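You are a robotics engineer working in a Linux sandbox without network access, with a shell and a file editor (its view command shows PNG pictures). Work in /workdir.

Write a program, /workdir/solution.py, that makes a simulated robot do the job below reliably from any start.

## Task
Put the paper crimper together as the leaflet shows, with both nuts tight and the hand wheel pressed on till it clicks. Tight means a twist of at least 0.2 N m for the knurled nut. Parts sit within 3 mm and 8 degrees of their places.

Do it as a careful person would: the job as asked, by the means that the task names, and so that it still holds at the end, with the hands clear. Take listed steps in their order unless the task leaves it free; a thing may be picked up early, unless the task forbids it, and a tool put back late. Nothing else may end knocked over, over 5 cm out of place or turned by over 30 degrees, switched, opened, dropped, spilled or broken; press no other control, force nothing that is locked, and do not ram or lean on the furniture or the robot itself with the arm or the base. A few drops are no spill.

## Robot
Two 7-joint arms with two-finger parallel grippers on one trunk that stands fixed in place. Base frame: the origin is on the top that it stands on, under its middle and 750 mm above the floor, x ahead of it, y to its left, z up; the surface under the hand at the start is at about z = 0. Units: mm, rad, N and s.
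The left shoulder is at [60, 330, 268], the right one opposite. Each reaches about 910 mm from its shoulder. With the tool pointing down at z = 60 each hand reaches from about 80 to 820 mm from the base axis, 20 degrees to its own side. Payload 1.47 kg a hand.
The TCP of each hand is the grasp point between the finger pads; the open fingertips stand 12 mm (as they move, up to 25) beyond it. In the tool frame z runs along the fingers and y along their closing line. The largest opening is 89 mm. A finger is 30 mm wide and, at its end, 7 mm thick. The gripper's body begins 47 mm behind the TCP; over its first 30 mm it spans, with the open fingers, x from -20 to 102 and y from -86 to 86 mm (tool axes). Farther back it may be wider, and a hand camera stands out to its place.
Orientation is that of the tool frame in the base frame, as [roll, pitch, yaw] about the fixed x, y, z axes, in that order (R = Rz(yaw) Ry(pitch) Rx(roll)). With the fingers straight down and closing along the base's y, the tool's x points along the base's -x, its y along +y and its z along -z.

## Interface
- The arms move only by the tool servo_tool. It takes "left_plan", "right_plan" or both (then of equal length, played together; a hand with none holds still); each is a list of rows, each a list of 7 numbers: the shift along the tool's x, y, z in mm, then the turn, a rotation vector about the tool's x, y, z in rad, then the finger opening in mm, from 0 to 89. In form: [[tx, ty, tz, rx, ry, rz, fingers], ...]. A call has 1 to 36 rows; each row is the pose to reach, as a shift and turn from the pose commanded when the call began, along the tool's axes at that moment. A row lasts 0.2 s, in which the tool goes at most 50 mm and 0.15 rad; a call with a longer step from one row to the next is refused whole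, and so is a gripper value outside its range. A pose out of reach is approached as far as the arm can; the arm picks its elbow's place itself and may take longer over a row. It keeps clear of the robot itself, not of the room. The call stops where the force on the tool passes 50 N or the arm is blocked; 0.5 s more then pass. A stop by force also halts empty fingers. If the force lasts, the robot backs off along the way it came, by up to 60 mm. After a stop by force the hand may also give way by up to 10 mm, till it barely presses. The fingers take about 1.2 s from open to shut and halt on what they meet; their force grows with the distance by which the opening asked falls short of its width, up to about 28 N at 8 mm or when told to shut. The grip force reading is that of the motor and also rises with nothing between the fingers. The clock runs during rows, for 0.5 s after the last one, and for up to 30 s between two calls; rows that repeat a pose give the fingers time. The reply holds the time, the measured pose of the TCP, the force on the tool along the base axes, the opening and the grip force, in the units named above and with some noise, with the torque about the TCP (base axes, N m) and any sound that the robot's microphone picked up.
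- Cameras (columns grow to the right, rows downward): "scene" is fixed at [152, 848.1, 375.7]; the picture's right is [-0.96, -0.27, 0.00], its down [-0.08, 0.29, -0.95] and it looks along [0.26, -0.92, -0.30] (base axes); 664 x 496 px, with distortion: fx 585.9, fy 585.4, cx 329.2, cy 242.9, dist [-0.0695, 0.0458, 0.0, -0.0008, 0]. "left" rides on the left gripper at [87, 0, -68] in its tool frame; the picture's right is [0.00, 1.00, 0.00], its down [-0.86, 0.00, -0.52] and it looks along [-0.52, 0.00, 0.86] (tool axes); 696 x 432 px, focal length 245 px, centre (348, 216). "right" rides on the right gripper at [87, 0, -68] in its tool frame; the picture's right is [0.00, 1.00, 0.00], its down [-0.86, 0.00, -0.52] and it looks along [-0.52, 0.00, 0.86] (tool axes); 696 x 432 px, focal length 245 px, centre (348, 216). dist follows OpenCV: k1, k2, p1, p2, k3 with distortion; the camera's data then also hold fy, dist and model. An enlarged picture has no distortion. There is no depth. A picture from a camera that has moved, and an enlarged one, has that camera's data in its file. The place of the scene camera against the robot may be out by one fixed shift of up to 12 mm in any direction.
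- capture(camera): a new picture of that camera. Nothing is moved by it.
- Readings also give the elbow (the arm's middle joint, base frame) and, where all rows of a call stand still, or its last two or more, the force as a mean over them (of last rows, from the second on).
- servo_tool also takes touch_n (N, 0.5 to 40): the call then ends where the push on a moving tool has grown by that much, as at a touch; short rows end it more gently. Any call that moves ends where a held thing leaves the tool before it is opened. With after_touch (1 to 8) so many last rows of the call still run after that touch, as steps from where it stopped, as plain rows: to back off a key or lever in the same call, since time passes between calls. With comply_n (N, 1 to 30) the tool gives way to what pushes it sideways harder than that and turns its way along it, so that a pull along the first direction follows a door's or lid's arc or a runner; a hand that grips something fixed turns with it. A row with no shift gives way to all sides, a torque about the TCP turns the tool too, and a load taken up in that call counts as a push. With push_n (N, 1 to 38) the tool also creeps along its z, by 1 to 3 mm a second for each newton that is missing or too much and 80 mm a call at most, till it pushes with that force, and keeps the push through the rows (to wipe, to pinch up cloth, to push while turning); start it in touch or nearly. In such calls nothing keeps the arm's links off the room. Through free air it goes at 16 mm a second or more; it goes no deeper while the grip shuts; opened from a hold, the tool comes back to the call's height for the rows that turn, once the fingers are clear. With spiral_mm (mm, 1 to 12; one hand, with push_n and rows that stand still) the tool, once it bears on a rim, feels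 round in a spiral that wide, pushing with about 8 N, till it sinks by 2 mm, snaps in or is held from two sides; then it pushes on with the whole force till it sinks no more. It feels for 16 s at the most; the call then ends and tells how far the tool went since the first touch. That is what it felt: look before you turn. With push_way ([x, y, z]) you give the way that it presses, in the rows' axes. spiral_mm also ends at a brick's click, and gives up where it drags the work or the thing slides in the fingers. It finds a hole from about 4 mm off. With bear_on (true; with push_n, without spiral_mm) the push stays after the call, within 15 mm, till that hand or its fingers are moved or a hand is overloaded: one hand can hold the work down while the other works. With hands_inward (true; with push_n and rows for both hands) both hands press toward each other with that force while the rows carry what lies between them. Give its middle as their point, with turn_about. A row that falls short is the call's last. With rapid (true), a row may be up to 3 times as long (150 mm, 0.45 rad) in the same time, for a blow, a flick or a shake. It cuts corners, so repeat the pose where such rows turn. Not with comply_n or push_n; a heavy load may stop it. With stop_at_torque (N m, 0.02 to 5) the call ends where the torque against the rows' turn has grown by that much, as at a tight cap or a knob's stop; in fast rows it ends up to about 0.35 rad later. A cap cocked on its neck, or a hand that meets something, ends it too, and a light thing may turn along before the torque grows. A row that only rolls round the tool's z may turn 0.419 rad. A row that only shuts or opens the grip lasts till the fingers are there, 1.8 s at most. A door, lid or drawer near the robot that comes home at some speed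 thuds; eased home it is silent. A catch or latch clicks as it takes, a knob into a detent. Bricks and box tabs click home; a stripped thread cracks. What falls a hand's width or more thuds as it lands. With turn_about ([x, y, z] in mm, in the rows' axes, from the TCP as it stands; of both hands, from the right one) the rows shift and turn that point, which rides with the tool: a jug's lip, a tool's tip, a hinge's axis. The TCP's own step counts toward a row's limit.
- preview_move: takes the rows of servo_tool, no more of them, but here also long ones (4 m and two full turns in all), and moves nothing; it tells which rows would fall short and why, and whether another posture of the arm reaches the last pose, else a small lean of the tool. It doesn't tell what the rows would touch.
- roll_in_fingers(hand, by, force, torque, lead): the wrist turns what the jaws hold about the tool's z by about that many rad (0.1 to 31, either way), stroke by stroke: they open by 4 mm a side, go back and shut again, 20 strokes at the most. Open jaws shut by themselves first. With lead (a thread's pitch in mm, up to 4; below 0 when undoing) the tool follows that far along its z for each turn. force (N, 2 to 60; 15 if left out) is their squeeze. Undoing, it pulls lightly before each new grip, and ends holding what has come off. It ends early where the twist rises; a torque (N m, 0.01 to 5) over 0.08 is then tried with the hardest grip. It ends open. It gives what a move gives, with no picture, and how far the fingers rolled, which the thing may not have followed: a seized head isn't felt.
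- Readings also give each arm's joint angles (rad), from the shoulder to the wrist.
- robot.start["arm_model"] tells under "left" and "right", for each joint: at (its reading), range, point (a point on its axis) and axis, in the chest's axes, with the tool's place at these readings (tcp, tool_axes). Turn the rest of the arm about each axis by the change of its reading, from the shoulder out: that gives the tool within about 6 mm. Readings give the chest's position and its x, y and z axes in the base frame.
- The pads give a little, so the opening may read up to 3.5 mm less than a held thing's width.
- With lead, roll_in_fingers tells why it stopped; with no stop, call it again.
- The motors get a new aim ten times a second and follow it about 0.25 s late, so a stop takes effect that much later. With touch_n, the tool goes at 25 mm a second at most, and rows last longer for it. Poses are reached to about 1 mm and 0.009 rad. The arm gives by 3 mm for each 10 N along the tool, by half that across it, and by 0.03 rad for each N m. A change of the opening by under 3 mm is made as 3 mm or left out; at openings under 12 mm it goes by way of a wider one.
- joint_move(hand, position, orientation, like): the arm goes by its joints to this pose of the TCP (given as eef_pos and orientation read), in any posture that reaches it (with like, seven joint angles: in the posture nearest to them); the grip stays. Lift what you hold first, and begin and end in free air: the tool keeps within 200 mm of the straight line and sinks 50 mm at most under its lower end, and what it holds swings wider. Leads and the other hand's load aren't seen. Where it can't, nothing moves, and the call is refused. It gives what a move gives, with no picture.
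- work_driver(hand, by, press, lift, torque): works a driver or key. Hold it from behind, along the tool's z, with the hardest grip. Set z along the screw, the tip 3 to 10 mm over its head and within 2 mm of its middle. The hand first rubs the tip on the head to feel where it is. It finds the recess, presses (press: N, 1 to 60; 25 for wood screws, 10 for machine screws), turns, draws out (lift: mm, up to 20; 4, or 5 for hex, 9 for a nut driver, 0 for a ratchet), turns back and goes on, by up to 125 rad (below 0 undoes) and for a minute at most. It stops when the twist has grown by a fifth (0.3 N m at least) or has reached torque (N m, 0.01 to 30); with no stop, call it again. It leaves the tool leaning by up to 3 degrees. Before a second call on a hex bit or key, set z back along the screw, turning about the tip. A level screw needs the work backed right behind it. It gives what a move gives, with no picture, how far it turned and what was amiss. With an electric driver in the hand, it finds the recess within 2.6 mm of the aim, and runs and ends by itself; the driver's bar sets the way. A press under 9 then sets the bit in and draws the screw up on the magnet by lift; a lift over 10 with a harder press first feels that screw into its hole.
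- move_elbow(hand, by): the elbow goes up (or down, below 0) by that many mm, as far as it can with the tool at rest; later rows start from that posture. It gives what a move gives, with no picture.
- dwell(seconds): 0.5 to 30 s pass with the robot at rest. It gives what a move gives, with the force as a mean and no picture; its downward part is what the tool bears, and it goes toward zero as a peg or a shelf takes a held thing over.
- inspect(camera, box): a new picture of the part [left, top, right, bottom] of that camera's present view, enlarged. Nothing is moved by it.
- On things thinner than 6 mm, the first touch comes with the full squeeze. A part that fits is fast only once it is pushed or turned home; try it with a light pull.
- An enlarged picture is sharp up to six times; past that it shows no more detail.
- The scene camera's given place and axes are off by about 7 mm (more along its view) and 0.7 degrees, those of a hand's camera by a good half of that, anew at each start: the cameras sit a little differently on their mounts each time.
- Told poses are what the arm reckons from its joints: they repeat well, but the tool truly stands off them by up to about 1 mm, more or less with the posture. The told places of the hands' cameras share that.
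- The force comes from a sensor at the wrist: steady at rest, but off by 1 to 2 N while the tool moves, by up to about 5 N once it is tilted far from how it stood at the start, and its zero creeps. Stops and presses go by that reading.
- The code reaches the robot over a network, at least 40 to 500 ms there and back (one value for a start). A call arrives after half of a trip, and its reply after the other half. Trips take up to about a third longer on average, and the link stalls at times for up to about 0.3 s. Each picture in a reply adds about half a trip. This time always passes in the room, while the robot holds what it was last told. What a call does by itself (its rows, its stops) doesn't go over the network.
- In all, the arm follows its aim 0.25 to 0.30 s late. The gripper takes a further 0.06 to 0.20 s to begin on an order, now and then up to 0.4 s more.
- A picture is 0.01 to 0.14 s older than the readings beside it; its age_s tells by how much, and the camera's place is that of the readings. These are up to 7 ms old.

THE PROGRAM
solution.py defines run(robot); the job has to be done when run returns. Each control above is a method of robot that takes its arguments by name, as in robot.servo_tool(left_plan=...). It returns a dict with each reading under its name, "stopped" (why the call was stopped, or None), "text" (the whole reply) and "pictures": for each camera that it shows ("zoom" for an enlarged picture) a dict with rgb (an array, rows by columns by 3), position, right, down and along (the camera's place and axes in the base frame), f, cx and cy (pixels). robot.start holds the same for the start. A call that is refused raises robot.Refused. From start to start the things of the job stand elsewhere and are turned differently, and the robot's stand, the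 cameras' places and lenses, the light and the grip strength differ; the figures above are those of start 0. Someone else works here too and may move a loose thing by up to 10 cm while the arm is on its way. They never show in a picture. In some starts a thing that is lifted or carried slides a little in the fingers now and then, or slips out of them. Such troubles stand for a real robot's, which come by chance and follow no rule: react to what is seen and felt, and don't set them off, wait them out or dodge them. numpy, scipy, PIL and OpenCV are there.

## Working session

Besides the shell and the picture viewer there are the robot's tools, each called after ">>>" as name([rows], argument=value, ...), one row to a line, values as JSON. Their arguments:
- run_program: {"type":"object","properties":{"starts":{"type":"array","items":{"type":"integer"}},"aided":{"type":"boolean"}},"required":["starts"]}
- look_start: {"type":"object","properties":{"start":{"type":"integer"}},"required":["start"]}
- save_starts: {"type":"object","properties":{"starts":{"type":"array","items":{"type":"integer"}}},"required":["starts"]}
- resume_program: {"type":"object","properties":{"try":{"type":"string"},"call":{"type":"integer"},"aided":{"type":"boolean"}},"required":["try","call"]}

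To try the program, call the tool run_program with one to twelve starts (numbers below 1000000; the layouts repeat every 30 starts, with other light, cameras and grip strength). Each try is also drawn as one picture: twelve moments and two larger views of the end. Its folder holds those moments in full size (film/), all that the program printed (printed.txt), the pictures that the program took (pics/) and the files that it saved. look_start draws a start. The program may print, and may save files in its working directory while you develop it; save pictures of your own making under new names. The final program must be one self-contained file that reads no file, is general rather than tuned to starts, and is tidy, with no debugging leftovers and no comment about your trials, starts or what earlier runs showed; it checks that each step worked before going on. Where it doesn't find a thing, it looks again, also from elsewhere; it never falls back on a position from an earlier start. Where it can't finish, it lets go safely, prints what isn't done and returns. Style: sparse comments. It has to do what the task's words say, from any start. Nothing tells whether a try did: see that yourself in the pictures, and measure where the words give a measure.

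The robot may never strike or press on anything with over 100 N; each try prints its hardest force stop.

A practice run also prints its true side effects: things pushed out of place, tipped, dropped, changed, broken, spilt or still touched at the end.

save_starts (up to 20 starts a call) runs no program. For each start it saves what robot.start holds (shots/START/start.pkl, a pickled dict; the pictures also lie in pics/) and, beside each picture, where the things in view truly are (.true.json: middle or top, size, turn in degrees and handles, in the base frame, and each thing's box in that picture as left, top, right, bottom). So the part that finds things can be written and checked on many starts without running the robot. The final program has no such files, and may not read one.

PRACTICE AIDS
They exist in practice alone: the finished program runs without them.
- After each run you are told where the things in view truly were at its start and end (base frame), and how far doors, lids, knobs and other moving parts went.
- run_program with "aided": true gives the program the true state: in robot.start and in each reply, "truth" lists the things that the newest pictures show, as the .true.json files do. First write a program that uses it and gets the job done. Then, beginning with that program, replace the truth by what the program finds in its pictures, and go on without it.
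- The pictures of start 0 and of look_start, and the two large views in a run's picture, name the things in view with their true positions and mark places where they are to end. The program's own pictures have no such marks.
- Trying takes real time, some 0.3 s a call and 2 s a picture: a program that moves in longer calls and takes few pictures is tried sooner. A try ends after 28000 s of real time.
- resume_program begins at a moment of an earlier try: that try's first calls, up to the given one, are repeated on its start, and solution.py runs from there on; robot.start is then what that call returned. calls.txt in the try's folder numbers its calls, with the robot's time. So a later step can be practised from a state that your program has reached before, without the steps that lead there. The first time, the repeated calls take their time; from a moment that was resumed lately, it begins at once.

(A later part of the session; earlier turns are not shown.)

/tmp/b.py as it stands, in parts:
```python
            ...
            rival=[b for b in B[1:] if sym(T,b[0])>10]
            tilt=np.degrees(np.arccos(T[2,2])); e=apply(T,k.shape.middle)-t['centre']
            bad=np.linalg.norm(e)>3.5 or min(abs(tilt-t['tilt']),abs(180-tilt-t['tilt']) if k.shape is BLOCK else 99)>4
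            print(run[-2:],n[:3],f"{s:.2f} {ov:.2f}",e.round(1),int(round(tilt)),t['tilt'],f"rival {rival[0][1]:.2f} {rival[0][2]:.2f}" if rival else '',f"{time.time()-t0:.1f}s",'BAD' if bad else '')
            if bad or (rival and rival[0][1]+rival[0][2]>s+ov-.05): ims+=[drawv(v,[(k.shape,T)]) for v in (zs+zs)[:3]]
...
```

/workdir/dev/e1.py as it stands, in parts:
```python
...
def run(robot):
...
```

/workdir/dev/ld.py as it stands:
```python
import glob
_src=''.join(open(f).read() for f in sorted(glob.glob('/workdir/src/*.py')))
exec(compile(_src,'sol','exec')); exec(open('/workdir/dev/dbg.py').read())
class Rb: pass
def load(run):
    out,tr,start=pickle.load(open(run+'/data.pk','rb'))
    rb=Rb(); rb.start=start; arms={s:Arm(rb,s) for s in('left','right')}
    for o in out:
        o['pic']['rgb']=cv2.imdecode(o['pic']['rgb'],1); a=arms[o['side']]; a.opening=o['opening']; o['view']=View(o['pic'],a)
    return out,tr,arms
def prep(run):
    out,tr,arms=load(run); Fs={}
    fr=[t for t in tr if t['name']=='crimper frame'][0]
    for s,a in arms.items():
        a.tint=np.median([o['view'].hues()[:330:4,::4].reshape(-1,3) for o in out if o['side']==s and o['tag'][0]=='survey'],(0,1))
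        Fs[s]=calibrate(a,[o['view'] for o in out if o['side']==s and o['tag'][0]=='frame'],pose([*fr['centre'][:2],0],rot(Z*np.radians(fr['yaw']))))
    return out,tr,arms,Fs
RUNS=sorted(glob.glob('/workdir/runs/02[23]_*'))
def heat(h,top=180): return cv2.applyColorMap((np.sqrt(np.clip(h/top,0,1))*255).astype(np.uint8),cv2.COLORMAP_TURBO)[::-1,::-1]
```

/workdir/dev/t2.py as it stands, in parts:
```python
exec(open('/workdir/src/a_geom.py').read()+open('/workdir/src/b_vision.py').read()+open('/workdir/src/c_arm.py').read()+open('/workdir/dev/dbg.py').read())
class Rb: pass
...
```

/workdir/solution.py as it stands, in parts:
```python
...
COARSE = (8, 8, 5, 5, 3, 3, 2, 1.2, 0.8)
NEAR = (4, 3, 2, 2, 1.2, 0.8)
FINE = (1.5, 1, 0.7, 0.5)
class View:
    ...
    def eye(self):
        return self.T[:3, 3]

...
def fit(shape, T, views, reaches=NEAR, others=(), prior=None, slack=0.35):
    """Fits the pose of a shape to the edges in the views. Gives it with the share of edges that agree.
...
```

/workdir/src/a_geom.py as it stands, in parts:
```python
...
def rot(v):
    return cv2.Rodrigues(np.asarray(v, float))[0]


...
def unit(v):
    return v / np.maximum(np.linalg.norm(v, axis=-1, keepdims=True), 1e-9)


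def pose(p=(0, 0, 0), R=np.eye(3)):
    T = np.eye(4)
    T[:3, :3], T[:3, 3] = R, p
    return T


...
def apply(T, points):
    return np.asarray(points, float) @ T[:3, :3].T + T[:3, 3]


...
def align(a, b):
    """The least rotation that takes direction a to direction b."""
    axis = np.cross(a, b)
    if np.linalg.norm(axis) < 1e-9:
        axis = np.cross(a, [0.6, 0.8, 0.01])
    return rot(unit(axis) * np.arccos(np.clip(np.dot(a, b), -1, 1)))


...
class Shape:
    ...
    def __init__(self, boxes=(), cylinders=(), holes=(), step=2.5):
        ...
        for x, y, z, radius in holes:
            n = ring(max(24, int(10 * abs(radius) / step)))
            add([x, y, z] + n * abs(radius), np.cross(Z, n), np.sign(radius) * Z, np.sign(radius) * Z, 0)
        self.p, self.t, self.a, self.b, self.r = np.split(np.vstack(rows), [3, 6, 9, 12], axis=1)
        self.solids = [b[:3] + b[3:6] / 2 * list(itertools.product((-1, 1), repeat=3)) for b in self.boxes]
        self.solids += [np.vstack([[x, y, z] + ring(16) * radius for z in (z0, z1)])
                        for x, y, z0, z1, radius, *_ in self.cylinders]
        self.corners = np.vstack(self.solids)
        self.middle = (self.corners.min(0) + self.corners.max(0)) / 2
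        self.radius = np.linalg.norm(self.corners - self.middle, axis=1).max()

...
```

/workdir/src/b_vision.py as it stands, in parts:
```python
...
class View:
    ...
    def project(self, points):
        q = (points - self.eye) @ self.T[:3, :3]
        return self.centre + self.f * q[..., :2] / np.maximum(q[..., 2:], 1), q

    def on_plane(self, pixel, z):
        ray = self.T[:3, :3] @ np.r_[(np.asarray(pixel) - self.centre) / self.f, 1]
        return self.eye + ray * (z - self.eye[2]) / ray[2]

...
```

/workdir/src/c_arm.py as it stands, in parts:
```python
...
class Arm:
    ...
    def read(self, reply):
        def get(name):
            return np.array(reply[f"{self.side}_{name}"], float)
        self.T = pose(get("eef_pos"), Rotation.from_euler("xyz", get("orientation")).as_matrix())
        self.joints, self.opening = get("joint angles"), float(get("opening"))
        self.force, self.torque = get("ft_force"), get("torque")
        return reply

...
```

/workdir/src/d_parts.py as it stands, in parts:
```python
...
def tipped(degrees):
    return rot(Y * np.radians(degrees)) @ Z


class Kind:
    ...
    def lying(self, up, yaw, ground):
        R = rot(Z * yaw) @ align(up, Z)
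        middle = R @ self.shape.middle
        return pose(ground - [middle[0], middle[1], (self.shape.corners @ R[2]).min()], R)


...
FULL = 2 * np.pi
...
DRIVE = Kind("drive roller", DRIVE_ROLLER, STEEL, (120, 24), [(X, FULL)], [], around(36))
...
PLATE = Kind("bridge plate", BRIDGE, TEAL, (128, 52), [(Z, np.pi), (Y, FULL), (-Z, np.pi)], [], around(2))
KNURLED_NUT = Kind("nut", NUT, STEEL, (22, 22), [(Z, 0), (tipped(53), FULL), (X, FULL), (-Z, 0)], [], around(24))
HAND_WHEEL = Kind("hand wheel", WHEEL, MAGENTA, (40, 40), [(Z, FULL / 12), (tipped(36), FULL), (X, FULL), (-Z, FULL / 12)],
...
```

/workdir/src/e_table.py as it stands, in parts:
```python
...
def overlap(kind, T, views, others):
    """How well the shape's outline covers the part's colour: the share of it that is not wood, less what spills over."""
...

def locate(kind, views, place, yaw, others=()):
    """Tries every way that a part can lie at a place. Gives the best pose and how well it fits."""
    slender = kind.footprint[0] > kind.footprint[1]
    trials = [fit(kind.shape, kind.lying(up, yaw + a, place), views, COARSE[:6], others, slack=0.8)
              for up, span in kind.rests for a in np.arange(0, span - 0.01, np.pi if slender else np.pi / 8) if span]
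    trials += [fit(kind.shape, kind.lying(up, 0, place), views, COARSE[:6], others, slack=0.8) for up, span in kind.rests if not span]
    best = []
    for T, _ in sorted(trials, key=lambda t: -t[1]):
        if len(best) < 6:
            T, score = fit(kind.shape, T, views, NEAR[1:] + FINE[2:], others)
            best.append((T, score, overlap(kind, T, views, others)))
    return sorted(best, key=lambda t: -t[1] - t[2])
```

```bash
cd /workdir && python3 - <<'EOF'
s=open('src/a_geom.py').read()
s=s.replace('''        self.middle = (self.corners.min(0) + self.corners.max(0)) / 2
''','''        self.middle = np.average([s.mean(0) for s in self.solids], 0, [np.ptp(s, axis=0).prod() for s in self.solids])
''')
open('src/a_geom.py','w').write(s)
s=open('src/e_table.py').read()
a=s.index('def locate')
s=s[:a]+'''def centred(kind, views, point):
    """The point where the lines of sight to a small part's colour meet."""
    for _ in range(3):
        A, b = np.eye(3) * 0.05, point * 0.05
        for view in views:
            uv, q = view.project(point)
            pixels = np.argwhere(view.colours == kind.colour)[:, ::-1]
            pixels = pixels[np.linalg.norm(pixels - uv, axis=1) < (kind.shape.radius + 2) * view.f / q[2]]
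            if len(pixels) > 100:
                ray = unit(view.on_plane(pixels.mean(0), 0) - view.eye)
                across = np.eye(3) - np.outer(ray, ray)
                A, b = A + across, b + across @ view.eye
        point = np.linalg.solve(A, b)
    return point


def locate(kind, views, place, yaw, others=()):
    """Tries every way that a part can lie at a place. Gives the best pose and how well it fits."""
    if kind.footprint[0] > kind.footprint[1]:
        starts = [kind.lying(up, yaw + a, place + rot(Z * yaw) @ [shift, 0, 0]) for up, span in kind.rests
                  for a in np.arange(0, span - 0.01, np.pi) for shift in (-8, 0, 8)]
    else:
        middle = centred(kind, views, place + 12 * Z)
        starts = [pose(middle, rot(Z * a) @ align(up, Z)) @ pose(-kind.shape.middle) for up, span in kind.rests
                  for a in np.arange(0, span - 0.01, np.pi / 8)]
    rough = sorted((fit(kind.shape, T, views, COARSE[1:6], others, slack=0.8) for T in starts), key=lambda t: -t[1])
    close = [fit(kind.shape, T, views, NEAR[2:] + FINE[2:], others) for T, _ in rough[:6]]
    best = [(T, score, overlap(kind, T, views, others)) for T, score in close]
    return sorted(best, key=lambda t: -t[1] - 0.5 * t[2])
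'''
open('src/e_table.py','w').write(s)
s=open('src/d_parts.py').read()
s=s.replace("[(Z, 0), (tipped(53), FULL), (X, FULL), (-Z, 0)]","[(Z, 0.1), (tipped(53), FULL), (X, FULL), (-Z, 0.1)]")
open('src/d_parts.py','w').write(s)
s=open('/tmp/b.py').read()
s=s.replace("e=apply(T,k.shape.middle)","e=apply(T,(k.shape.corners.min(0)+k.shape.corners.max(0))/2)").replace("            print(run[-2:]","            if bad or s<.6 or k is DRIVE: print(run[-2:]")
open('/tmp/b.py','w').write(s)
EOF
export OMP_NUM_THREADS=1 OPENBLAS_NUM_THREADS=1; python3 /tmp/b.py 0 > /tmp/o0 & python3 /tmp/b.py 1 > /tmp/o1; wait; cat /tmp/o0 /tmp/o1 | sort -k2,2 -s
```

```text
35 bea 0.50 0.79 [ -0.3  -3.7 -10.2] 90 90 rival 0.50 0.79 1.0s BAD
30 dri 0.60 0.85 [-1.1 -1.  -0.8] 90 90 rival 0.46 0.79 0.3s 
31 dri 0.65 0.85 [-1.3 -0.9  0.9] 89 90 rival 0.54 0.79 0.2s 
35 dri 0.75 0.86 [-1.3  0.  -0.1] 90 90 rival 0.64 0.81 0.2s 
40 dri 0.68 0.84 [0.9 0.8 0.4] 90 90 rival 0.55 0.78 0.3s 
43 dri 0.71 0.84 [-2.5  0.5  0.2] 90 90 rival 0.57 0.78 0.3s 
50 dri 0.67 0.84 [-0.8 -1.7  0.1] 90 90 rival 0.56 0.78 0.3s 
37 dri 0.61 0.85 [-1.9  1.1  2.1] 89 90 rival 0.53 0.79 0.2s 
34 dri 0.69 0.82 [-0.1  1.4  1.3] 89 90 rival 0.61 0.77 0.2s 
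36 dri 0.69 0.87 [ 0.2 -0.7  0.6] 90 90 rival 0.58 0.82 0.2s 
41 dri 0.73 0.81 [ 1.1 -1.4 -0.1] 90 90 rival 0.60 0.75 0.3s 
48 dri 0.72 0.86 [ 1.4 -0.3  0.8] 90 90 rival 0.60 0.80 0.3s 
52 dri 0.71 0.85 [-0.2 -0.4  1. ] 90 90 rival 0.56 0.79 0.2s 
30 knu 0.59 0.72 [ 0.5 -0.5 -0.9] 178 180 rival 0.53 0.71 1.0s 
34 knu 0.63 0.71 [-0.  -1.1  0. ] 7 0 rival 0.39 0.71 1.0s BAD
48 knu 0.59 0.48 [ 0.5  0.1 -0.2] 54 53 rival 0.33 0.43 1.1s 
43 pre 0.58 0.49 [ 0.4  1.1 -1.5] 89 90 rival 0.52 0.49 1.1s 
```

View /tmp/s0.png

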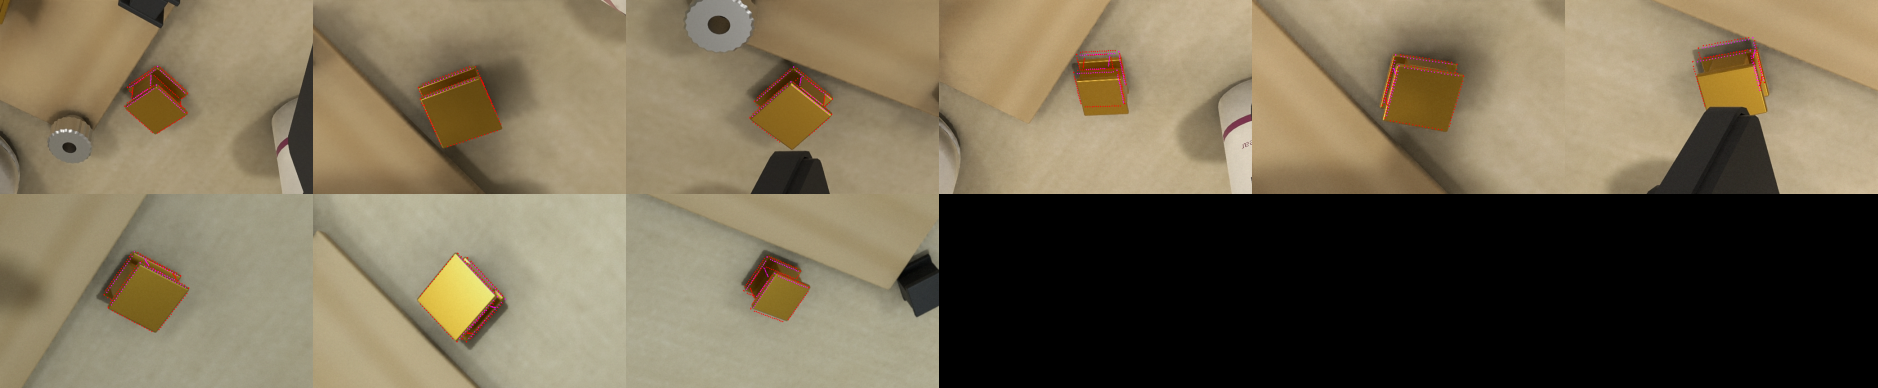

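View /tmp/s1.png

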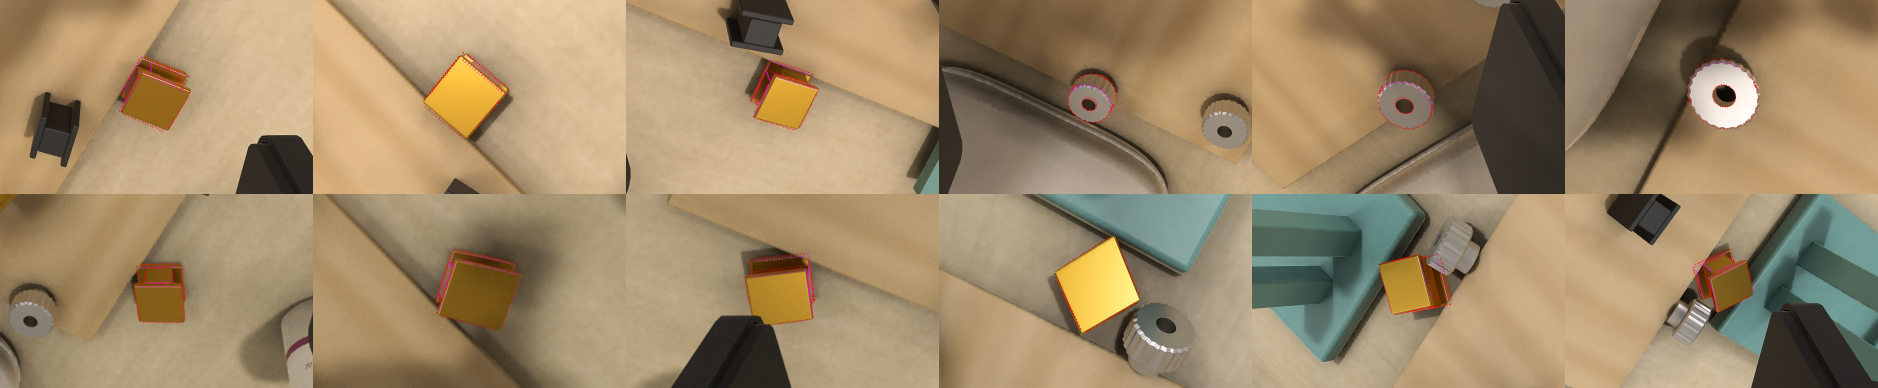

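```bash
cd /workdir && cat runs/0[01]*/printed.txt runs/02[01]*/printed.txt | grep -oE "(stopped'?:? ?'?|lower |down )[a-zA-Z][^[{]{15,170}" | sed 's/[0-9.]\+/N/g' | sort | uniq -c | sort -rn | head -20; grep -h "#" runs/02[01]*/printed.txt runs/019*/printed.txt | cut -c1-260 | head -20; python3 -c "
import pickle;s=pickle.load(open('shots/0/start.pkl','rb'));print(list(s));print(s['arm_model']['left']['range'])
import numpy as np
for i in range(0,30,3):
    s=pickle.load(open(f'shots/{i}/start.pkl','rb'));print(s['left_eef_pos'],s['right_eef_pos'],s['chest position'],s['arm_model']['left']['point'][0])"
```

```text
     22 lower stopped in row N (right hand): the force on the tool changed by as much as was asked; the commanded pose now lies on the row's line, as far along as the tool got 
      2 stopped: the twist at the wrist rose to the torque asked for
      2 stopped in row N (left hand): the force on the tool passed its limit at N N (the readings are from after the stop); the commanded pose is now the measured one 
      2 lower stopped in row N (left hand): the force on the tool changed by as much as was asked; the commanded pose now lies on the row's line, as far along as the tool got 
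      1 stopped': None, 'text': "right hand would fall short: row N, N, N (row N: the arm would meet the robot's body; short by N mm and N rad; no clear posture reaches the last pose f
      1 stopped in row N (right hand): the torque grew by the amount asked; the commanded pose is now the measured one -N 
      1 stopped in row N (right hand): the force on the tool passed its limit at N N (the readings are from after the stop); the commanded pose is now the measured one
      1 stopped in row N (left hand): the force on the tool changed by as much as was asked; the commanded pose now lies on the row's line, as far along as the tool got
   # 39 servo_tool 490.5 {'heard': 'snap'} 44.8 88.8
['stopped', 'text', 'time_s', 'left_eef_pos', 'left_orientation', 'left_ft_force', 'left_torque', 'left_opening', 'left_grip_force', 'left_joint angles', 'left_elbow', 'right_eef_pos', 'right_orientation', 'right_ft_force', 'right_torque', 'right_opening', 'right_grip_force', 'right_joint angles', 'right_elbow', 'chest position', 'chest axes', 'pictures', 'arm_model']
[[-3.05433, 3.05433], [-2.02458, 2.05949], [-3.05433, 3.05433], [-0.05236, 3.15905], [-3.05433, 3.05433], [-1.65806, 3.10669], [-3.05433, 3.05433]]
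[387.5, 60.4, 290.2] [368.1, -281.6, 337.0] [0.0, 0.1, 267.9] [60.0, 330.0, 0.0]
[380.0, 94.8, 358.7] [417.7, -332.7, 270.2] [0.1, 0.1, 267.9] [60.0, 330.0, 0.0]
[461.9, 33.4, 236.0] [381.4, -373.5, 291.3] [-0.0, -0.1, 267.8] [60.0, 330.0, 0.0]
[387.9, 52.7, 298.4] [337.5, -198.3, 350.2] [-0.1, -0.0, 267.9] [60.0, 330.0, 0.0]
[615.9, 101.0, 276.6] [386.6, -254.5, 314.7] [0.1, 0.1, 268.0] [60.0, 330.0, 0.0]
[462.4, 18.7, 333.5] [420.7, -303.6, 287.2] [-0.1, -0.1, 268.1] [60.0, 330.0, 0.0]
[367.5, 134.9, 320.0] [422.0, -190.0, 272.7] [-0.0, -0.0, 268.0] [60.0, 330.0, 0.0]
[387.2, 59.2, 324.5] [421.3, -327.8, 266.1] [-0.0, 0.1, 268.0] [60.0, 330.0, 0.0]
[518.7, 78.5, 352.2] [363.3, -286.8, 361.1] [-0.1, -0.1, 268.0] [60.0, 330.0, 0.0]
[387.6, 53.9, 279.3] [415.8, -273.5, 357.5] [0.2, 0.1, 268.1] [60.0, 330.0, 0.0]
```

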